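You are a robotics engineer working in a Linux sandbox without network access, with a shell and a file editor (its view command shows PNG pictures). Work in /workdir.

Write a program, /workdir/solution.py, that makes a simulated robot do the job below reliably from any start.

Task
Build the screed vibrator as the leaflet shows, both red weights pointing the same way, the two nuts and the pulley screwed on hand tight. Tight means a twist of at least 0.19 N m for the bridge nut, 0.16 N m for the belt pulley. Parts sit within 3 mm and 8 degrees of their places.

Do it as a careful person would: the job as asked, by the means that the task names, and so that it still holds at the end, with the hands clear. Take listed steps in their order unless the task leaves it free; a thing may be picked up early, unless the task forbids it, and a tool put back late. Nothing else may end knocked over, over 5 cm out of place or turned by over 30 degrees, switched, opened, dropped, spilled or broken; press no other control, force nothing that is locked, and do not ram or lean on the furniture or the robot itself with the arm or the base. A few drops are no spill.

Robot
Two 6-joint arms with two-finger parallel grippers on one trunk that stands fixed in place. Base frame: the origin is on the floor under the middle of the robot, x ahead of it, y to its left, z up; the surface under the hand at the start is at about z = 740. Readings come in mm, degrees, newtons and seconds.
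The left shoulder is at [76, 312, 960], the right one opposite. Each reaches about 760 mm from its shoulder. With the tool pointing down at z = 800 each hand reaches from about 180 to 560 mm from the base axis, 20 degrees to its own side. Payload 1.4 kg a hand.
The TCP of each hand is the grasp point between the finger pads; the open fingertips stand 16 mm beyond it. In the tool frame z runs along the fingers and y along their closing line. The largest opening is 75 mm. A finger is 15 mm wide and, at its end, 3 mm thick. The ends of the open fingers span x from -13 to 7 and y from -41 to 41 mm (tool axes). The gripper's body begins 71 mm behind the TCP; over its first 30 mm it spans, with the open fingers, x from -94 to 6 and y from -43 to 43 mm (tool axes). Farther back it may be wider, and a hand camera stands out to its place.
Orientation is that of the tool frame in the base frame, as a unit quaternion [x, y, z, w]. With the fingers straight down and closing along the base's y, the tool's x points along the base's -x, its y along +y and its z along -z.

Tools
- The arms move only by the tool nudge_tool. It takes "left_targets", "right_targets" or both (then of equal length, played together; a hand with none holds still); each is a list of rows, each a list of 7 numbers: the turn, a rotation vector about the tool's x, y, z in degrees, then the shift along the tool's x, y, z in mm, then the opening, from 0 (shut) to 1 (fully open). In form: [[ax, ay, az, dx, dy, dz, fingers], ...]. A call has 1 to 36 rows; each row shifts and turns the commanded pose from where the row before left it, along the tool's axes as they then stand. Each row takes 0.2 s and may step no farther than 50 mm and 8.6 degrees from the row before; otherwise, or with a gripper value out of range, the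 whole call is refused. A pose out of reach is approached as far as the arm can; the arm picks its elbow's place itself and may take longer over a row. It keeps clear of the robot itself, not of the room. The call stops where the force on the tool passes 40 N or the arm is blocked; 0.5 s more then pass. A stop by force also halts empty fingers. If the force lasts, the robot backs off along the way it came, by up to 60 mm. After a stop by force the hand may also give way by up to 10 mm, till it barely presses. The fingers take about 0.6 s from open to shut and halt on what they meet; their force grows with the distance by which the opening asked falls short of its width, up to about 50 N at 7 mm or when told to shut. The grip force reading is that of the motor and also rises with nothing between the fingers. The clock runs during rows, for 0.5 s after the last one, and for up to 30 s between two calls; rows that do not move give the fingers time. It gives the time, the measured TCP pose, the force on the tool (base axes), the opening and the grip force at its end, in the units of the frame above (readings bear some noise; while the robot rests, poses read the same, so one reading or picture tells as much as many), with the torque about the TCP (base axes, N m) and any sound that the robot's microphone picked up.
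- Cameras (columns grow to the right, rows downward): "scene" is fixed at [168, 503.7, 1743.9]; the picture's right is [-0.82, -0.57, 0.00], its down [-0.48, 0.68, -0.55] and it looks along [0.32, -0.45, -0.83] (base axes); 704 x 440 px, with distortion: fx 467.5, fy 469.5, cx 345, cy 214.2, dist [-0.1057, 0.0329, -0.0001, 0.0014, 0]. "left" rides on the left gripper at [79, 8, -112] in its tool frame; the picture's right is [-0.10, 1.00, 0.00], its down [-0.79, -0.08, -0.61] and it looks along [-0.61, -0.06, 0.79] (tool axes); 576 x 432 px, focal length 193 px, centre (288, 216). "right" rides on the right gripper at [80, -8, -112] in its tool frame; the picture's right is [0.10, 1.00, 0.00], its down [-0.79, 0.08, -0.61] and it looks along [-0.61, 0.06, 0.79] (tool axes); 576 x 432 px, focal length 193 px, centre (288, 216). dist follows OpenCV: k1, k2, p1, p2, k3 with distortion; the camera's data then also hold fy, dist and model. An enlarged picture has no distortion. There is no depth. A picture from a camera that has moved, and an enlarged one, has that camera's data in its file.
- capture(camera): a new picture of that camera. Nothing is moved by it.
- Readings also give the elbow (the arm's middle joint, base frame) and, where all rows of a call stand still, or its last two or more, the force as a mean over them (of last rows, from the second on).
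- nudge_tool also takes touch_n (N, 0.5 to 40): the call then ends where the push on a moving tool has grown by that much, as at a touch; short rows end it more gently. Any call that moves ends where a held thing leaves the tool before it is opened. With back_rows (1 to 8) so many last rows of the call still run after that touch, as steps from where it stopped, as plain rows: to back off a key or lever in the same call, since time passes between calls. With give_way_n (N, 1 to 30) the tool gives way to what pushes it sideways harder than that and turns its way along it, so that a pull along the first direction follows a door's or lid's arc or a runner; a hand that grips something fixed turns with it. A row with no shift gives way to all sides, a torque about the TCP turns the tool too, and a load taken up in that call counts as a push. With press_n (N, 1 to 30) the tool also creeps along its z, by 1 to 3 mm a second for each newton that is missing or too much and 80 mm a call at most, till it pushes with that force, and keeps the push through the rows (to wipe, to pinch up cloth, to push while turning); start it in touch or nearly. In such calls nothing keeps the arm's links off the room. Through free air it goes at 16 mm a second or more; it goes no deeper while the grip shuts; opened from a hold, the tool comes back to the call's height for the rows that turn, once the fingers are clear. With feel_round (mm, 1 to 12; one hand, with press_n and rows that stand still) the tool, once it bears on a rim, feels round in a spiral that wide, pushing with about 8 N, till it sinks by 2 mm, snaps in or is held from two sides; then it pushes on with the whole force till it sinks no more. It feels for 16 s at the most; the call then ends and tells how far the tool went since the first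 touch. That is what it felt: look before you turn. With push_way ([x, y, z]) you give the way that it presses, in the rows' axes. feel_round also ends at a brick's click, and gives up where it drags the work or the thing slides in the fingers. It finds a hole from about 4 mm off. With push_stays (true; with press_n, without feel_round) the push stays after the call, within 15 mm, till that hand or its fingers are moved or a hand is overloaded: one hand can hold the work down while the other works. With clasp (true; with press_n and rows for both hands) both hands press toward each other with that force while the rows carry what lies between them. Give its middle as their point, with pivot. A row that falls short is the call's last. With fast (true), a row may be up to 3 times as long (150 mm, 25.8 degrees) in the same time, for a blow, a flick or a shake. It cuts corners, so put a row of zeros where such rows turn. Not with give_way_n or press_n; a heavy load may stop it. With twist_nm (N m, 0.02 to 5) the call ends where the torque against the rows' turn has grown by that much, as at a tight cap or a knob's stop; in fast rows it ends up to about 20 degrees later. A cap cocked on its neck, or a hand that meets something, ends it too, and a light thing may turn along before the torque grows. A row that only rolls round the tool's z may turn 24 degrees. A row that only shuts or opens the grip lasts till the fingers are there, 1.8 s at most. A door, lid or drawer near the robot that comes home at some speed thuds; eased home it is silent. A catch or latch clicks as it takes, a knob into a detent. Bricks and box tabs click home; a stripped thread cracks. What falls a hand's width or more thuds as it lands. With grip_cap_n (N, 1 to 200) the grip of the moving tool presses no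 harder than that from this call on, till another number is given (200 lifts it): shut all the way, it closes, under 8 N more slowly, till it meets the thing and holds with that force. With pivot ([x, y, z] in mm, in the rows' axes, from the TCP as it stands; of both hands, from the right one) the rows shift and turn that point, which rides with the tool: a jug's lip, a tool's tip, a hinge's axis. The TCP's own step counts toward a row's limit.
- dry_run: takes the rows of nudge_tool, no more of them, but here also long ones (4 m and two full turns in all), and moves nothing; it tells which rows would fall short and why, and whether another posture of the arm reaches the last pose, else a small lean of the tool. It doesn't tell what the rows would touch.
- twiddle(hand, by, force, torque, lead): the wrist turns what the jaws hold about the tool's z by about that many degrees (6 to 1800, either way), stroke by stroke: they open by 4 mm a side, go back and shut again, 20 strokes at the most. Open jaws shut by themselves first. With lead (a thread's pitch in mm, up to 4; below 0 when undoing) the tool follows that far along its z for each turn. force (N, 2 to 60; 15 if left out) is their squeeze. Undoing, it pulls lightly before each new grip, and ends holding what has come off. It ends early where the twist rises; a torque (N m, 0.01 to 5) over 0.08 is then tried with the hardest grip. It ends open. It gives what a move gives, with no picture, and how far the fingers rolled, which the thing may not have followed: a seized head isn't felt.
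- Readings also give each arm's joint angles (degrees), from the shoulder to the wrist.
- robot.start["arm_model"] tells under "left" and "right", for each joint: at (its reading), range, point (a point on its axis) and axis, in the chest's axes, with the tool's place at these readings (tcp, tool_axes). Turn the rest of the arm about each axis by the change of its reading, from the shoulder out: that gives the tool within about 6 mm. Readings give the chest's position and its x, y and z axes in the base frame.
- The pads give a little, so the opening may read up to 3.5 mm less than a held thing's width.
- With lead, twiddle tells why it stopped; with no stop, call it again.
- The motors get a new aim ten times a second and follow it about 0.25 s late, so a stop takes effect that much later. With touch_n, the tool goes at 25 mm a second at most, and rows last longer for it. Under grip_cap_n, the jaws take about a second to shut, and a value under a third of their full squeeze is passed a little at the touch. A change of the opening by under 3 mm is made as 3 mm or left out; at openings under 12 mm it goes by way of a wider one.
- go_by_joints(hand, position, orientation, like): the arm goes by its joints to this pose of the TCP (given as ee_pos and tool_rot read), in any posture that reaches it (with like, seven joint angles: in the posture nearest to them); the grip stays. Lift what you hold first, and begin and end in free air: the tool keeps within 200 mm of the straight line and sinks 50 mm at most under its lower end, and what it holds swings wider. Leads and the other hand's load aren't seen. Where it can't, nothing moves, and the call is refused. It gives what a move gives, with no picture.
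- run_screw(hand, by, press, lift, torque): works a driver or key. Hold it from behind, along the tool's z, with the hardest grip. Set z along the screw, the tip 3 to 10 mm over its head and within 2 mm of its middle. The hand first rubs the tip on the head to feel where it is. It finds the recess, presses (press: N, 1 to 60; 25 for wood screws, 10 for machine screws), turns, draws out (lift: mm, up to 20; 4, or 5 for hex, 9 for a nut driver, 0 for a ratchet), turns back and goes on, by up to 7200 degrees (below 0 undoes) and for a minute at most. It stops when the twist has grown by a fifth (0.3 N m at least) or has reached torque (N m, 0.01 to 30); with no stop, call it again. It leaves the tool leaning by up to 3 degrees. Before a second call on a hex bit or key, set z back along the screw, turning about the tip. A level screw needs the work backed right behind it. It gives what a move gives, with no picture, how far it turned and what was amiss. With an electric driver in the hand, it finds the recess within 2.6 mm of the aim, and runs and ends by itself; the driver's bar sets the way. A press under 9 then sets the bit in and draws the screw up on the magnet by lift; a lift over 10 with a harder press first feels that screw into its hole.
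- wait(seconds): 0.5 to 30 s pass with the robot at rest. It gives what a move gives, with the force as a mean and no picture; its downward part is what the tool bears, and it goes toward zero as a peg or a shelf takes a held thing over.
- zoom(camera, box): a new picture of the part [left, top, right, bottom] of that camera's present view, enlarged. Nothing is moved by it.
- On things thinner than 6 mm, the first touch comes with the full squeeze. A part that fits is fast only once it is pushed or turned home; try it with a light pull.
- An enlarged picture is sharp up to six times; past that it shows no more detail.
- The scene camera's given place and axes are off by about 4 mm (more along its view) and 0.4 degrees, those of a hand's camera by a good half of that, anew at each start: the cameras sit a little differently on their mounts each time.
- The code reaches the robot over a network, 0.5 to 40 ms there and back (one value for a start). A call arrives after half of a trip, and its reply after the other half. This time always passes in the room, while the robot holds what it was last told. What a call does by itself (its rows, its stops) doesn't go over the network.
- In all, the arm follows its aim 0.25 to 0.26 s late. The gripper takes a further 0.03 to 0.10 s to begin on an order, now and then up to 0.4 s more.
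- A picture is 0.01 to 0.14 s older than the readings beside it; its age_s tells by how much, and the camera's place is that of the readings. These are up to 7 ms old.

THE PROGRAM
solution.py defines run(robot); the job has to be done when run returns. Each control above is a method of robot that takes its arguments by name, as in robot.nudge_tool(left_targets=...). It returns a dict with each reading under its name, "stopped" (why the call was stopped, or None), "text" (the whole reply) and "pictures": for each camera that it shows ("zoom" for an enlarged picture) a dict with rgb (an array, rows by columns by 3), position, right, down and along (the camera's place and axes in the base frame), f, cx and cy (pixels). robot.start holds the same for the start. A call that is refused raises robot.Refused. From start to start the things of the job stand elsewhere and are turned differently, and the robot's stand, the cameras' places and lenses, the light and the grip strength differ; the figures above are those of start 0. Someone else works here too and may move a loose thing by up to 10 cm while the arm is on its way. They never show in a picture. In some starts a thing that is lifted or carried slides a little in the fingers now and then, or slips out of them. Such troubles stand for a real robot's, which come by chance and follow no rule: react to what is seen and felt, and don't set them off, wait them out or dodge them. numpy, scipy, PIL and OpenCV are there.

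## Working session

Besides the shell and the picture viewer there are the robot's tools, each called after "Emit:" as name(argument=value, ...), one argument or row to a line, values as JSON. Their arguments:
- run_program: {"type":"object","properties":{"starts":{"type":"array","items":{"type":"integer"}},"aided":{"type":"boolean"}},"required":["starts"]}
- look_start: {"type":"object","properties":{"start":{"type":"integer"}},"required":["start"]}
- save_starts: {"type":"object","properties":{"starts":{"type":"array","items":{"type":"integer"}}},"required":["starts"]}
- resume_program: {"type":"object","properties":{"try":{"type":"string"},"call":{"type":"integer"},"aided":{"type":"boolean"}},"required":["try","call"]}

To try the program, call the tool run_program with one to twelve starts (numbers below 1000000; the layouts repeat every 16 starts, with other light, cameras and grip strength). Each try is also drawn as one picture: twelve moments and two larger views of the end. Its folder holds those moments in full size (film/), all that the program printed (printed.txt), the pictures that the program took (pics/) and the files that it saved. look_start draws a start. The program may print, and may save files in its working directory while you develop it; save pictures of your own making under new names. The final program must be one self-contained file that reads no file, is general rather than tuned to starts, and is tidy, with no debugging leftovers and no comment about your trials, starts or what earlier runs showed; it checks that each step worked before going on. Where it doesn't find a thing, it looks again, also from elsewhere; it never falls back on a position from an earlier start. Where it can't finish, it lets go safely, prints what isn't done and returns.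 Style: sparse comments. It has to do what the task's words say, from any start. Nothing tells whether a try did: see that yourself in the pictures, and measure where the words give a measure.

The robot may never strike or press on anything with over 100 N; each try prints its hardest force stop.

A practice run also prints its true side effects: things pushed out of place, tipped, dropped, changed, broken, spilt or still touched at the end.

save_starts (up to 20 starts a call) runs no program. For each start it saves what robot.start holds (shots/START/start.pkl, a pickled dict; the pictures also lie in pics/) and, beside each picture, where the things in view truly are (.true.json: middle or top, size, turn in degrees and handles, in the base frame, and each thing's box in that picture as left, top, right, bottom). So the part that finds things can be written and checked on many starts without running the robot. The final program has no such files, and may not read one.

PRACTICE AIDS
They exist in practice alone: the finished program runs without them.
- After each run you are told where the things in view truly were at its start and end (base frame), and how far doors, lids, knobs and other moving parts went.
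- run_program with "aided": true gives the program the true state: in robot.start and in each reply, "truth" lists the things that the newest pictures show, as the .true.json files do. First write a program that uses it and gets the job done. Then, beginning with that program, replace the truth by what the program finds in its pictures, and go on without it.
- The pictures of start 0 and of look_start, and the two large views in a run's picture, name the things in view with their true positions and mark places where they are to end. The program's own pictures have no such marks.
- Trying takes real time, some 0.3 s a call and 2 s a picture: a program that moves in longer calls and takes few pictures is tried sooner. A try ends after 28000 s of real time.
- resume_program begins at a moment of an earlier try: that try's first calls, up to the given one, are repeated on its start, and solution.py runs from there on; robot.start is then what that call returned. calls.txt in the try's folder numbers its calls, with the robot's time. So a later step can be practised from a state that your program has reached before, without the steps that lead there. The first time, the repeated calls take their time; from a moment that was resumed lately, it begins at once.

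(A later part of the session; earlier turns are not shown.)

```bash
cd /workdir; cat src/i_job.py
```

```text
# ---------------------------------------------------------------- the assembly

WEIGHTS_YAW = 270    # heavy side toward the robot, where the hand has room between the posts
HOVER = 25.0


@dataclass(eq=False)
class Stage:
    """One step of the leaflet. Levels are those of the part's underside over the bench."""
    name: str
    kind: Kind
    level: float                # when it is home
    entry: float                # where it meets what it goes on
    rest: float                 # from where on it may be let go
    yaws: tuple = tuple(range(0, 360, 10))
    at: tuple = (0, 0)
    rides: bool = False         # on the shaft
    press: float = 12.0
    pitch: float = 0.0
    part: Part = None

    def rises(self, over=HOVER):
        """The heights over home through which the hand carries the part; bearings are pressed the last way."""
        return steps_to(self.entry + over - self.level, self.rest - 2 - self.level if self.kind is BEARING else 0)


def leaflet():
    shaft_yaws = tuple(WEIGHTS_YAW + sixth + more for sixth in SIXTHS for more in (0, -6, 6))
    return [Stage("lower bearing", BEARING, SEAT_FLOOR, 24.7, 26, press=30),
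            Stage("shaft", SHAFT, SHAFT_LEVEL, 30.8, 27, shaft_yaws, press=20),
            Stage("lower weight", WEIGHT, 37, SHAFT_TOP, 85, rides=True),
            Stage("spacer", SPACER, 55, SHAFT_TOP, 85, rides=True),
            Stage("upper weight", WEIGHT, 68, SHAFT_TOP, 85, rides=True),
            Stage("upper bearing", BEARING, 88.3, SHAFT_TOP, 107.5, rides=True, press=32),
            Stage("bridge", BRIDGE, 90.2, SHAFT_TOP, 103, (90, 270), press=20),
            *(Stage(f"{which} nut", NUT, 104.5, STUD_TOP, 117.9, at=at, pitch=2.0) for which, at in zip(("first", "second"), POSTS)),
            Stage("pulley", PULLEY, 109.5, SHAFT_TOP, 119, pitch=1.75)]


def reddish(rgb):
    r, g, b = cv2.GaussianBlur(rgb, (0, 0), 1).astype(float).transpose(2, 0, 1) + 4
    return (r > 1.8 * g) & (r > 1.8 * b)


class Assembly:
    """Fits the parts one after the other and checks each of them."""

    def __init__(self, bench):
        self.bench, self.survey, self.stages = bench, Survey(bench), leaflet()
        self.handler = Handler(bench, self.survey)
        self.done = []

    def fitted(self, kind):
        return [stage.part for stage in self.stages if stage.kind is kind and stage.part and stage.part.state == "fitted"]

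    def place(self, stage, like=None):
        """The pose of the part at home, turned like the given one."""
        if stage.rides:
            T = self.fitted(SHAFT)[0].pose @ shift(z=stage.level - SHAFT_LEVEL)
        else:
            T = self.bench.base.pose @ shift(*stage.at, stage.level)
        return T if like is None else T @ spin(bearing_of((inv(T) @ like)[:, 0]))

    def goals(self, stage):
        if stage.kind is not WEIGHT:
            return [self.place(stage) @ spin(yaw) for yaw in stage.yaws]
        below = [part for part in self.fitted(WEIGHT) if part is not stage.part]
        return [self.place(stage, below[0].pose)] if below else [self.place(stage) @ spin(yaw) for yaw in SIXTHS]

    def finishes(self, stage, planner):
        if stage.pitch:
            return planner.screwing(self.place(stage)[:3, 3], stage.rises())
        return planner.finishes(self.goals(stage), stage.rises())

    # ---- measuring

    def sight_shaft(self, hand):
        """Measures how the shaft leans in its bearing, and while it is bare how it is turned."""
        bench, shaft = self.bench, self.fitted(SHAFT)[0]
        riders = [stage.part for stage in self.stages if stage.rides and stage.part and stage.part.state == "fitted"]
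        stand = self.place(self.stages[1], shaft.pose)
        top = [stage for stage in self.done if stage.rides and stage.kind is BEARING]
        shape = SHAFT.shape[3:] + [Moved(body, shift(z=stage.level - SHAFT_LEVEL)) for stage in top for body in BEARING.shape]
        view = hand.look(apply(stand, (0, 0, 78)), 36)
        into, others = inv(hand.camera(view)), bench.screens(view, [shaft, *(stage.part for stage in top)])
        poses = [into @ stand @ about((0, 0, 6), rot(lean)) for lean in disc(6, 1.5)]
        moves = disc(1.5, 0.5) @ (into @ stand)[:3, :3].T
        fit = view.find(shape, poses, moves, 0.4, (2, 2, 0.1 if riders else 3, 0.5, 0.5, 0.5), others)
        if riders:
            fit = view.refine(shape, fit.pose, (6, 6, 0.1, 0.05, 0.05, 0.3), (3, 2, 1.5, 1, 1), others, prior=into @ stand)
        else:
            fits = [view.refine(shape, fit.pose @ spin(yaw), (1, 1, 4, 0.3, 0.3, 0.3), (3, 2, 1.5, 1, 1), others) for yaw in range(-24, 31, 6)]
            fit = max(fits, key=lambda f: f.quality)
        E = inv(into @ stand) @ fit.pose  #DBG
        log("shaft", fit.quality, fit.seen, E[:3, 3], rotvec(E), "top", apply(E, (0, 0, 95))[:2], "yaw", bearing_of((inv(into @ bench.base.pose) @ fit.pose)[:, 0]))  #DBG
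        keep("shaft", view, shape, fit.pose, others)  #DBG
        if fit.quality < 0.4 or fit.seen < 0.1:
            return False
        move = inv(into) @ fit.pose @ inv(shaft.pose)
        for part in (shaft, *riders):
            part.pose = move @ part.pose
        return True

    def shaft_off_axis(self):
        """The way from the shaft's end to where it would be if the shaft stood upright."""
        end = SHAFT.height * UP
        return (apply(self.place(self.stages[1]), end) - apply(self.fitted(SHAFT)[0].pose, end)) * (1, 1, 0)

    def gauge(self, hand, stage, span):
        """How far a part is short of home, within a span over it; None if it is not seen there."""
        part, kind = stage.part, stage.kind
        home = self.place(stage, part.pose)
        view = hand.look(apply(home, (*kind.middle, (kind.height + span) / 2)), max(kind.radius, (kind.height + span) / 2) + 8)
        into, others = inv(hand.camera(view)), self.bench.screens(view, [part])
        guess, middle = into @ home @ shift(z=span / 2), (0, 0, kind.height / 2)
        moves = disc(1, 0.5, np.arange(-span / 2 - 2, span / 2 + 2, 0.6)) @ guess[:3, :3].T
        turns = range(-30, 30, 5) if kind.period in (60, 360) else (0,)
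        fit = view.find(kind.shape, [guess @ spin(turn) for turn in turns], moves, 0.5, (1, 1, 4, 0.3, 0.3, 3), others)
        if fit.quality < kind.sure and not kind.period:
            poses = [guess @ about(middle, rot(lean)) for lean in disc(18, 6)]
            fit = max(fit, view.find(kind.shape, poses, moves, 0.5, (4, 4, 4, 1, 1, 3), others), key=lambda f: f.quality)
        E = inv(into @ home) @ fit.pose
        log("gauge", stage.name, fit.quality, fit.seen, E[:3, 3], rotvec(E))  #DBG
        keep("gauge", view, kind.shape, fit.pose, others)  #DBG
        if fit.quality < (0.42 if kind is WEIGHT else 0.5):
            return None
        part.pose = home @ E
        return float(E[2, 3])

    def short_of_home(self, hand, stage):
        for _ in range(2):
            if (short := self.gauge(hand, stage, stage.rest - stage.level)) is not None:
                return short
            hand.slide(shift(z=4), 4)
            self.bench.orient(hand)
        raise Trouble(f"the {stage.name} is not seen at its place")

    def weights_yaw(self, hand):
        """Where the red weights point, from what shows of them under the bridge."""
        bench, weights = self.bench, self.fitted(WEIGHT)
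        view = hand.look(apply(bench.base.pose, (0, 0, 62)), 68)
        base = inv(hand.camera(view)) @ bench.base.pose
        above = [(p.kind.shape, base @ inv(bench.base.pose) @ p.pose) for kind in (BRIDGE, NUT, PULLEY) for p in self.fitted(kind)]
        free = ~view.silhouette([*view.blockers, *above, ([body for body in BASE.shape if body.z1 > 30], base)], 2)
        red, levels = reddish(view.rgb) & free, [stage.level for stage in self.stages if stage.kind is WEIGHT]

        def agreement(yaw):
            mask = view.silhouette([(WEIGHT.shape, base @ shift(z=level) @ spin(yaw)) for level in levels]) & free
            return (mask & red).sum() / max(1, (mask | red).sum())

        yaw = max(range(0, 360, 3), key=agreement)
        log("weights", yaw, agreement(yaw), red.sum())  #DBG
        for part, level in zip(weights, levels):
            part.pose = bench.base.pose @ shift(z=level) @ spin(yaw)
        keep("weights", view, WEIGHT.shape, base @ shift(z=68) @ spin(yaw), above)  #DBG
        return yaw

    # ---- moving finely

    def aim(self, hand, goal, points, within, lead=None, tries=8):
        """Brings points of the tool to rest where the goal has them; gives the joints' lead that did it."""
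        command = hand.joints_for(goal) + (hand.lead() if lead is None else lead)
        points = np.atleast_2d(points)
        for attempt in range(tries):
            if hand.swoop(command, 14):
                raise Trouble("the arm was stopped")
            self.bench.orient(hand)
            misses, turn = hand.error(goal, points)
            miss, worst = misses.mean(0), np.linalg.norm(misses[:, :2], axis=1).max()
            log("aim", miss, turn)  #DBG
            turn *= attempt < 2 or norm(turn) > 0.8 or worst > norm(miss[:2]) + 0.4
            gain = 1.0 if attempt < 2 or worst > 2 else 0.6
            move = shift(*(gain * miss)) @ about(apply(hand.pose(), points.mean(0)), rot(gain * turn))
            command = command + hand.joints_for(move @ hand.pose()) - hand.joints_for(hand.pose())
            if worst < within * (1 + 0.1 * attempt) and -6 < miss[2] < within + 1.3 and norm(turn) < 1.5 * within + 0.4:
                break
        if worst > 3:
            raise Trouble("the hand does not come to rest at its aim")
        return command - hand.joints_for(goal)

    def offset(self, hand, goal):
        """Where the held part is in the axes of its goal."""
        return (inv(goal) @ hand.pose() @ hand.held.in_hand)[:3, 3]

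    def line_up(self, hand, stage, goal):
        """Holds the part just over what it goes on; gives its goal as now measured."""
        part, bench = hand.held, self.bench
        holes = [(-POST_Y, 0, 0), (POST_Y, 0, 0)] if stage.kind is BRIDGE else [(0, 0, 0)]
        bench.orient(hand)
        self.handler.inspect(hand)
        if stage.rides:
            self.sight_shaft(hand)
            goal = min(self.goals(stage), key=lambda T: norm(rotvec(inv(goal) @ T))) if stage.kind is WEIGHT else self.place(stage, goal)
        for _ in range(3):
            if not stage.kind.period:
                part.in_hand = twin_near(part.kind, part.in_hand, inv(hand.pose()) @ goal)
            if Planner(bench, part, 2.5).placing(hand, inv(part.in_hand), [goal], stage.rises(10)) is None:
                raise Trouble(f"the {part.kind.name} cannot be fitted as it sits in the fingers")
            self.aim(hand, goal @ shift(z=stage.entry + 5 - stage.level) @ inv(part.in_hand), apply(part.in_hand, holes), 0.7)
            if self.handler.inspect(hand) < 0.8:
                break
        return goal

    def sink(self, hand, stage, goal):
        """Lowers the held part, working it on where it catches; tells whether it can be let go there."""
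        in_hand, guided = hand.held.in_hand, stage.rest - stage.level
        point, enough = in_hand[:3, 3], guided if stage.pitch or stage.kind is BEARING else 1.5
        twists = {WEIGHT: (4, -8, 13, -18, 24, -30), BRIDGE: (0.6, -1.2, 1.2, -1.2)}.get(stage.kind, (3, -6, 6, -6, 6))
        moving, firm = True, 4
        for i, twist in enumerate((0, *twists)):
            if moving:
                hand.lower(point, -goal[:3, 2], self.offset(hand, goal)[2] + 3, 1.3)
            held = inv(goal) @ hand.pose() @ in_hand
            centred = goal @ shift(z=held[2, 3]) @ spin(bearing_of(held[:, 0])) @ inv(in_hand)
            if not twist or held[2, 3] < enough:
                hand.push(point, -3 * UP)
            elif held[2, 3] < guided + 1:
                firm += 5.5
                hand.stir(hand.pose(), point, -firm * UP, 2, np.clip(twist, -4, 4))
            else:
                hand.stir(centred, point, -4 * UP, min(1.5 + 1.5 * i, 6), twist)
            self.bench.orient(hand)
            offset = self.offset(hand, goal)
            log("sink", stage.name, twist, firm, held[:3, 3], offset, rotvec(inv(goal) @ hand.pose() @ in_hand))  #DBG
            if offset[2] < enough or offset[2] > stage.entry - stage.level - 1.5 > 20:
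                break
            if moving := offset[2] < held[2, 3] - 2:
                hand.push(point, -0.5 * UP)
        if firm > 10:
            hand.push(point, -0.4 * firm * UP)
        return offset[2] < guided and (offset[2] < stage.entry - stage.level - 4 or norm(offset[:2]) < (2.5 if stage.pitch else 1.6))

    def put_on(self, stage):
        """Fetches the part and brings it onto its seat; it is still held then."""
        plan = self.handler.fetch(stage.kind.name, lambda planner: self.finishes(stage, planner))
        hand, goal = plan.hand, plan.goal
        stage.part, hand.fix = hand.held, np.eye(4)
        self.bench.travel(hand, hand.joints_for(goal @ shift(z=stage.rises()[-1]) @ inv(stage.part.in_hand)))
        for _ in range(3):
            goal = self.line_up(hand, stage, goal)
            if self.sink(hand, stage, goal):
                return plan
            hand.push(stage.part.in_hand[:3, 3], 0 * UP)
            hand.slide(shift(z=stage.rises()[-1] - self.offset(hand, goal)[2]), 6)
        raise Trouble(f"the {stage.name} does not go on")

    def back_off(self, hand):
        tips = apply(hand.pose(), PAD)
        hand.slide(shift(z=max(25, self.bench.height_to_clear(shift(*tips)))), 8)

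    def hover(self, hand, T, jaws, rise):
        hand.fix, hand.jaws = np.eye(4), jaws
        self.bench.travel(hand, hand.joints_for(shift(z=rise) @ T))
        self.bench.orient(hand)

    def touch(self, part, force):
        """Sets the fingertips on top of a fitted part, toward its high side; gives the hand and the point between them."""
        top, jaws = apply(part.pose, part.kind.height * UP), 0 if part.kind is SHAFT else PRESS_JAWS
        rise = max(25, self.bench.height_to_clear(shift(*top)))
        plan = Planner(self.bench, part).pressing(top, rise, force, jaws)
        if plan is None:
            raise Trouble(f"there is no room to press on the {part.kind.name}")
        hand, T, tip = plan.hand, plan.grip, lowest_tip(plan.grip[:3, :3]) * (1, 0, 1)
        if part.kind is BEARING and self.fitted(SHAFT):
            across = np.cross(T[:3, 1], UP)
            T = shift(*(np.clip(70 * (self.fitted(SHAFT)[0].pose - part.pose)[:3, 2] @ across, -5, 5) * across)) @ T
        self.hover(hand, T, jaws, rise)
        self.aim(hand, shift(z=7) @ T, tip, 1.0)
        hand.lower(tip, -UP, 30, 1.5)
        return hand, tip

    def press(self, stage, force):
        """Presses a part home with the fingertips, a little against the weights' pull."""
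        hand, tip = self.touch(stage.part, force)
        way = -UP + (0.12 * self.fitted(WEIGHT)[0].pose[:3, 1] if stage.rides else 0)
        for share in (0.2, 0.45, 0.7, 1.0, 0.4, 0):
            hand.push(tip, share * force * way)
            if share == 1:
                hand.stir(hand.pose(), tip, force * way, 3)
            log("press", share * force, apply(inv(self.bench.base.pose) @ hand.pose(), tip), hand.force)  #DBG
        self.back_off(hand)
        return hand

    def right_shaft(self):
        """The weights tip the shaft in its bearing; a fingertip on its end draws it upright."""
        move, light_side = self.shaft_off_axis(), self.fitted(WEIGHT)[0].pose[:3, 1]
        way = (move + light_side) / norm(move + light_side)
        hand, tip = self.touch(self.fitted(SHAFT)[0], 10)
        hand.push(tip, -10 * UP)
        start = apply(hand.pose(), tip)
        for pull in (2, 3, 4, 5, 6, 7, 8, 8):
            hand.push(tip, pull * way - 10 * UP)
            log("right shaft", move, pull, apply(hand.pose(), tip) - start, hand.force)  #DBG
            if (apply(hand.pose(), tip) - start) @ way > norm(move) + 1.5:
                break
        for force in (way - 4 * UP, 0 * UP):
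            hand.push(tip, force)
        self.back_off(hand)
        return hand

    def watch(self, stage):
        """Brings a hand's camera to a part on the base."""
        point = self.place(stage)[:3, 3]
        for hand in sorted(self.bench.hands, key=lambda h: norm(shoulder(h.side) - point)):
            if (joints := self.bench.viewpoint(hand, point, 0, 15, 0, 130)) is not None:
                self.hover(hand, hand.model(joints), FULL_OPENING, 0)
                return hand
        raise Trouble(f"the {stage.name} cannot be looked at")

    # ---- the steps

    def stack(self, stage):
        if stage.part and stage.part.state == "fitted":
            hand = self.watch(stage)
        else:
            hand = self.put_on(stage).hand
            self.handler.let_go(hand, "fitted")
            self.back_off(hand)
        presses = 0
        for attempt in range(7):
            self.bench.orient(hand)
            if stage.rides or stage.kind is BRIDGE:
                self.sight_shaft(hand)
            short = self.short_of_home(hand, stage)
            if short < 2.3 and lean_of(inv(self.place(stage)) @ stage.part.pose) < 4 and (presses or stage.kind is not BEARING):
                return
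            if stage.kind is BRIDGE and short > 6 and attempt % 3 < 2:
                hand = self.right_shaft()
            elif attempt < 6:
                hand, presses = self.press(stage, min(stage.press + 5 * presses, 36)), presses + 1
        raise Trouble(f"the {stage.name} does not go home")

    def fit_bridge(self, stage):
        self.stack(stage)
        for fixed in (self.stages[1], *(s for s in self.stages if s.rides), stage):
            fixed.part.pose = self.place(fixed, fixed.part.pose)
        self.bench.landmarks.append(stage.part)

    def turn_back(self, stage, plan):
        tool = self.place(stage, plan.goal) @ plan.grip
        angle = wrap(bearing_of(tool[:, 1]) - bearing_of(plan.hand.pose()[:, 1]) - 60) + 60
        plan.hand.turn(self.place(stage)[:3, 3], angle, rise=10)

    def regrip(self, stage, plan, lead):
        """Brings the open jaws to the beginning of the stroke; gives how far from home the part is, and the lead."""
        hand, part = plan.hand, stage.part
        self.turn_back(stage, plan)
        if lead is None:
            self.bench.orient(hand)
            self.gauge(hand, stage, stage.rest - stage.level)
        short = (inv(self.place(stage)) @ part.pose)[2, 3]
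        goal = twin_near(stage.kind, self.place(stage, part.pose), plan.goal) @ plan.grip
        lead = self.aim(hand, shift(z=short + 1) @ goal, PAD, 1.6, lead, 5)
        short = self.short_of_home(hand, stage)
        for _ in range(5):
            miss = hand.error(shift(z=max(short, 0)) @ goal, PAD)[0][2]
            if -1.5 < miss < 3:
                break
            log("finish", miss)  #DBG
            hand.slide(shift(z=miss), 3)
        return short, lead

    def stroke(self, stage, hand, angle, down=0.0, aside=0.0, **options):
        """Turns the part clockwise and lets go of it; gives how far the hand went, and whether the twist stopped it."""
        part, home = stage.part, self.place(stage)
        if not hand.held:
            hand.set_jaws(0)
            if not hand.grips(stage.kind):
                raise Trouble(f"the fingers missed the {stage.name}")
        if aside:
            ends = [about(home[:3, 3], rz(turn)) @ hand.pose() for turn in (0, -angle)]
            aside = max((aside, -aside), key=lambda force: min(
                joint_margin(hand.side, hand.leaning(hand.joints_for(T), PAD, force * T[:3, 1] - down * UP)) for T in ends))
            for share in (0.5, 1):
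                hand.push(PAD, share * (aside * hand.pose()[:3, 1] - down * UP))
        start, pose = hand.heading(), hand.pose() @ part.in_hand if hand.held else part.pose
        stopped = hand.turn(home[:3, 3], -angle, -stage.pitch * angle / 360, down=down, aside=aside, **options)
        if stopped:
            hand.turn(home[:3, 3], -3, step=1.5)
        turned = wrap(start - hand.heading() - 60) + 60
        log("stroke", stage.name, angle, turned, bool(stopped), "torque", hand.torque[2] + np.cross((hand.pose() - home)[:3, 3], hand.force)[2] / 1000, hand.force, hand.opening)  #DBG
        if aside:
            hand.push(PAD, 0.4 * (aside * hand.pose()[:3, 1] - down * UP))
        if stopped or aside:
            hand.push(PAD, 0 * UP)
        short = max(0, (inv(home) @ pose)[2, 3] - stage.pitch * turned / 360)
        part.pose, part.state, hand.held = self.place(stage, pose @ spin(-turned)) @ shift(z=short), "fitted", None
        hand.set_jaws(screwing_jaws(stage.kind))
        return turned, bool(stopped)

    def start_thread(self, stage):
        if stage.part and stage.part.state == "fitted":
            plan = best_of(self.finishes(stage, Planner(self.bench, stage.part)))
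            if plan is None:
                raise Trouble(f"there is no room to turn the {stage.name}")
            self.hover(plan.hand, plan.goal @ plan.grip, screwing_jaws(stage.kind), stage.rises()[-1])
        else:
            plan = self.put_on(stage)
            self.stroke(stage, plan.hand, plan.stroke, down=2, twist_nm=0.35)
        return plan

    def screw_nut(self, stage):
        plan, lead = self.start_thread(stage), None
        for _ in range(int(3600 / plan.stroke)):
            short, lead = self.regrip(stage, plan, lead)
            angle = wrap(plan.hand.heading() - (bearing_of((plan.goal @ plan.grip)[:, 1]) - 90)) + plan.stroke
            turned, stopped = self.stroke(stage, plan.hand, angle, down=1, step=8 if short > 2.3 else 4, twist_nm=0.35)
            if stopped and turned < 12 and short < 2.3:
                self.turn_back(stage, plan)
                return self.back_off(plan.hand)
        raise Trouble(f"the {stage.name} does not come tight")

    def screw_pulley(self, stage):
        """The shaft turns freely, so the last strokes brake it by bearing on it."""
        plan, lead = self.start_thread(stage), None
        hand, yaw, turned, braking, tight = plan.hand, None, 0, False, False
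        for _ in range(int(4800 / plan.stroke)):
            short, lead = self.regrip(stage, plan, lead)
            before, yaw = yaw, self.weights_yaw(hand)
            follows = before is not None and abs(wrap(before - yaw - turned)) < (10 if braking else turned / 2)
            tight = tight or braking and follows and short < 2.3
            braking = braking or follows
            to_go = (yaw - WEIGHTS_YAW + 4) % 360 - 4
            if tight and to_go < 5:
                return self.back_off(hand)
            if tight:
                turned, _ = self.stroke(stage, hand, min(to_go, plan.stroke), step=5)
            elif braking:
                turned, _ = self.stroke(stage, hand, 55, down=22, aside=20, step=4)
            else:
                turned, _ = self.stroke(stage, hand, plan.stroke, down=1)
        raise Trouble(f"the {stage.name} does not come tight")

    def recover(self, stage):
        self.handler.free_hands()
        if self.survey.missing():
            self.survey.search(next((hand for hand in self.bench.hands if not hand.parked), None))

    def build(self):
        for stage in self.stages[len(self.done):]:
            step = {BRIDGE: self.fit_bridge, NUT: self.screw_nut, PULLEY: self.screw_pulley}.get(stage.kind, self.stack)
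            for attempt in range(10):
                try:
                    if attempt:
                        self.recover(stage)
                    step(stage)
                    break
                except Trouble as trouble:
                    print(f"{stage.name}: {trouble}")
            else:
                raise Trouble(f"the {stage.name} could not be fitted")
            self.done.append(stage)
            checkpoint(self)  #DBG

    def leave(self):
        with suppress(Trouble):
            if any(hand.held for hand in self.bench.hands):
                self.handler.free_hands()
        for hand in self.bench.hands:
            with suppress(Trouble):
                self.bench.park(hand)


def run(robot):
    assembly = Assembly(Bench(robot))
    try:
        assembly.bench.get_bearings()
        assembly.survey.everything()
        assembly.build()
    except Trouble as trouble:
        print(f"Gave up: {trouble}. Not done:", ", ".join(s.name for s in assembly.stages if s not in assembly.done))
    assembly.leave()
```

```bash
cd /workdir; cat src/d_hand.py
```

```text
# ---------------------------------------------------------------- one arm

STIFFNESS = np.array([80, 80, 80, 10, 10, 10]) * 1000 * np.radians(1) ** 2    # N mm per square degree


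class Hand:
    """An arm with its gripper and camera. Poses are true ones unless they are called readings."""

    def __init__(self, robot, name):
        self.robot, self.name, self.side = robot, name, SIDE[name]
        self.note(robot.start)
        self.command, self.jaws = self.reading, FULL_OPENING
        self.mount = inv(self.reading) @ View(robot.start["pictures"][name]).told
        self.eye, self.flange, self.offsets = self.mount, np.eye(4), np.zeros(6)
        self.fix = np.eye(4)      # what the last picture of the base adds to the model
        self.held = None
        self.parked, self.resting = False, True

    def note(self, reply):
        n = self.name
        if n + "_ee_pos" in reply:
            self.reading = frame(Rotation.from_quat(reply[n + "_tool_rot"]).as_matrix(), reply[n + "_ee_pos"])
            self.opening = reply[n + "_opening"]
            self.force, self.torque = np.array(reply[n + "_ft_force"]), np.array(reply[n + "_torque"])

    def model(self, joints):
        return forward(self.side, joints + self.offsets) @ self.flange

    def pose(self):
        return self.fix @ self.model(inverse(self.side, self.reading))

    def joints_for(self, T):
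        return inverse(self.side, inv(self.fix) @ T @ inv(self.flange)) - self.offsets

    def reading_for(self, T):
        return forward(self.side, self.joints_for(T))

    def margin(self, T):
        return joint_margin(self.side, self.joints_for(T))

    def rows(self, readings):
        """Rows at the controller's resolution; the command follows them."""
        rows = []
        for target in readings:
            D = inv(self.command) @ target
            turn, step = rotvec(D).round(2), D[:3, 3].round(1)
            self.command = self.command @ frame(rot(turn), step)
            rows.append([float(v) for v in (*turn, *step, self.jaws / FULL_OPENING)])
        return rows

    def play(self, readings, **options):
        """Commands these readings row by row; tells why the arm stopped early, if it did."""
        self.parked, self.resting = False, False
        readings = [reachable(self.side, T) for T in readings]
        path = [T for A, B in zip([self.command, *readings], readings) for T in between(A, B, 45, 8.3)]
        for i in range(0, len(path), 36):
            before = self.command
            try:
                reply = self.robot.nudge_tool(**{self.name + "_targets": self.rows(path[i:i + 36])}, **options)
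            except self.robot.Refused as refusal:
                self.command = before
                raise Trouble(f"a move was refused ({refusal})") from None
            self.note(reply)
            if "out of reach" in reply["text"]: log("REACH", [l[:200] for l in reply["text"].split("\n") if "out of reach" in l])  #DBG
            if stopped := reply["stopped"]:
                self.command = self.reading
                if "torque" not in stopped: log("stopped", self.name, stopped[:110])  #DBG
                if self.held and "left the tool" in stopped:
                    raise Trouble(f"the {self.held.kind.name} slipped out")
                return stopped
        return None

    def rest(self):
        """Waits till the soft arm has stopped swinging."""
        for _ in range(6):
            if self.resting:
                break
            before = self.reading
            self.note(self.robot.wait(seconds=0.5))
            change = inv(before) @ self.reading
            self.resting = norm(change[:3, 3]) < 0.5 and norm(rotvec(change)) < 0.15
            if not self.resting: log("swinging", norm(change[:3, 3]), norm(rotvec(change)))  #DBG

    def drive(self, postures, **options):
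        return self.play([forward(self.side, q) for q in postures], **options)

    def jacobian(self, q, point):
        """How a point of the tool moves per degree of each joint."""
        return np.array([apply(self.fix @ self.model(q + e), point) - apply(self.fix @ self.model(q - e), point)
                         for e in np.eye(6) / 2]).T

    def leaning(self, q, point, force):
        """The joints' command with which, standing at q, a point of the tool pushes with this force."""
        return q + self.jacobian(q, point).T @ force / STIFFNESS

    def blend(self, postures):
        """Drives through postures, coming over to them from the present command."""
        gap = inverse(self.side, self.command) - postures[0]
        return self.drive([q + gap * max(0, 0.75 - i / 4) for i, q in enumerate(postures)])

    def push(self, point, force):
        return self.blend([self.leaning(inverse(self.side, self.reading), point, force)] * 6)

    def stir(self, T, point, force, aside, twist=0.0):
        """Pushes from a pose, turning about the point and circling with a side force that swells and fades."""
        postures = []
        for share in np.r_[0, 0, np.linspace(0, 1, 28), 1]:
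            q = self.joints_for(about(apply(T, point), rz(twist * share)) @ T)
            c, s = cos_sin(1200 * share)
            postures.append(self.leaning(q, point, force + aside * np.sin(np.pi * share) * rz(q[0]) @ (c, s / 2, 0)))
        return self.blend(postures)

    def slide(self, move, step=12.0):
        """Moves by a displacement given in the room's axes, keeping the command's lead."""
        here = self.pose()
        lead = self.reading @ inv(self.command)
        return self.play([inv(lead) @ self.reading_for(T) for T in eased(here, move @ here, step, 6)])

    def lower(self, point, way, most, force):
        """Moves a point of the tool along a way till it is held back with about this force, or has gone that far."""
        J = self.jacobian(inverse(self.side, self.reading), point).T @ way
        lag = force * J @ (J / STIFFNESS) + 1.5
        start, sent, gone = apply(self.pose(), point), 0.0, 0.0
        while gone < most and sent - gone < lag:
            step = min(10, lag + 2.5 - max(0, sent - gone))
            if self.slide(shift(*(step * way)), 3.5):
                break
            sent, gone = sent + step, (apply(self.pose(), point) - start) @ way
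        return gone

    def turn(self, centre, angle, rise=0.0, step=8.0, down=0.0, aside=0.0, **options):
        """Turns about the upright through the centre, pushing down and along the jaws' closing line."""
        n = int(np.ceil(abs(angle) / step))
        poses = [shift(z=rise * i / n) @ about(centre, rz(angle * i / n)) @ self.pose() for i in [*range(1, n + 1), n]]
        return self.drive([self.leaning(self.joints_for(T), PAD, aside * T[:3, 1] - down * UP) for T in poses], **options)

    def pull(self, point, move, down):
        """Draws a point of the tool along while it bears down."""
        self.push(point, -down * UP)
        poses = between(self.pose(), shift(*move) @ self.pose(), 5, 5)
        return self.drive([self.leaning(self.joints_for(T), point, -down * UP) for T in poses + poses[-1:]])

    def heading(self):
        return bearing_of(self.pose()[:, 1]) - 90

    def error(self, goal, point=(0, 0, 0)):
        """How far a point of the tool and the tool's axes are from where the goal has them."""
        self.rest()
        here = self.pose()
        return apply(goal, point) - apply(here, point), rotvec(goal @ inv(here))

    def lead(self):
        return inverse(self.side, self.command) - inverse(self.side, self.reading)

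    def swoop(self, joints, rise):
        """Comes down to a command always by the same path, which makes the joints' lag repeat."""
        end, aside = forward(self.side, joints), rz(joints[0])[:, 1] * 0.35
        path = [shift(*(rise * (h * UP + max(0, 2 * h - 1) * aside))) @ end for h in (1, 0.8, 0.58, 0.39, 0.24, 0.13, 0.05, 0)]
        return self.play(between(self.command, path[0], 10, 4) + path)

    def settle(self, goal, within=1.0, tries=5, step=12.0):
        for _ in range(tries):
            miss, turn = self.error(goal)
            if norm(miss) < within and norm(turn) < within:
                return True
            if self.slide(goal @ inv(self.pose()), step):
                return False
        return norm(self.error(goal)[0]) < 2 * within

    def swing(self, waypoints):
        """Goes through joint waypoints."""
        path, q = [], inverse(self.side, self.command)
        for target in waypoints:
            for n in range(1, 400):
                leg = [forward(self.side, q + (target - q) * i / n) for i in range(n + 1)]
                steps = [inv(A) @ B for A, B in zip(leg, leg[1:])]
                if all(norm(D[:3, 3]) < 36 and np.trace(D[:3, :3]) > 1 + 2 * cos_sin(7.5)[0] for D in steps):
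                    break
            path, q = path + leg[1:], target
        return self.play(path + path[-1:] * 2)

    def set_jaws(self, width):
        self.jaws = float(np.clip(width, 0, FULL_OPENING))
        self.play([self.command] * 2)

    def grips(self, kind):
        return abs(self.opening - kind.width + 1) < 4

    def view_of(self, picture):
        view = View(picture)
        view.hand, view.joints = self, inverse(self.side, view.told @ inv(self.mount))
        view.blockers = [(gripper_hulls(self.opening), inv(self.eye))]
        if self.held:
            view.blockers.append((self.held.kind.shape, inv(self.eye) @ self.held.in_hand))
        return view

    def zoom(self, left, top, width):
        width = int(np.clip(width, 96, 576)) // 4 * 4
        left, top = int(np.clip(left, 0, 576 - width)), int(np.clip(top, 0, 432 - width * 3 // 4))
        self.rest()
        reply = self.robot.zoom(camera=self.name, box=[left, top, left + width, top + width * 3 // 4])
        return self.view_of(reply["pictures"]["zoom"])

    def look(self, point, radius):
        """A picture enlarged around a ball in the room."""
        self.rest()
        X = apply(inv(self.pose() @ self.eye), point)
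        u, v = (288, 216) + 193.4 * X[:2] / max(X[2], 20)
        width = np.clip(2.7 * 193.4 * radius * norm(X) / max(X[2], 20) ** 2, 96, 576)
        return self.zoom(u - width / 2, v - width * 3 / 8, width)

    def camera(self, view):
        return self.fix @ self.model(view.joints) @ self.eye

    def find_fingers(self):
        """Places the camera relative to the fingertips."""
        view, start = self.zoom(180, 135, 216), inv(self.mount)
        view.blockers = []
        nudges = [np.zeros(3), *(3.5 * s * axis for axis in np.eye(3) for s in (-1, 1))]
        fit = max((view.refine(finger_edges(self.opening), start @ shift(*d), (0.1, 0.1, 0.1, 4, 4, 4),
                               (8, 6, 4, 3, 2, 1.5, 1, 1), prior=start) for d in nudges), key=lambda f: f.quality)
        log("fingers", self.name, fit.quality, (self.mount @ fit.pose)[:3, 3])  #DBG
        keep("fingers", view, finger_edges(self.opening), fit.pose)  #DBG
        if fit.quality > 0.5:
            self.eye = inv(fit.pose)
        return fit.quality > 0.5
```

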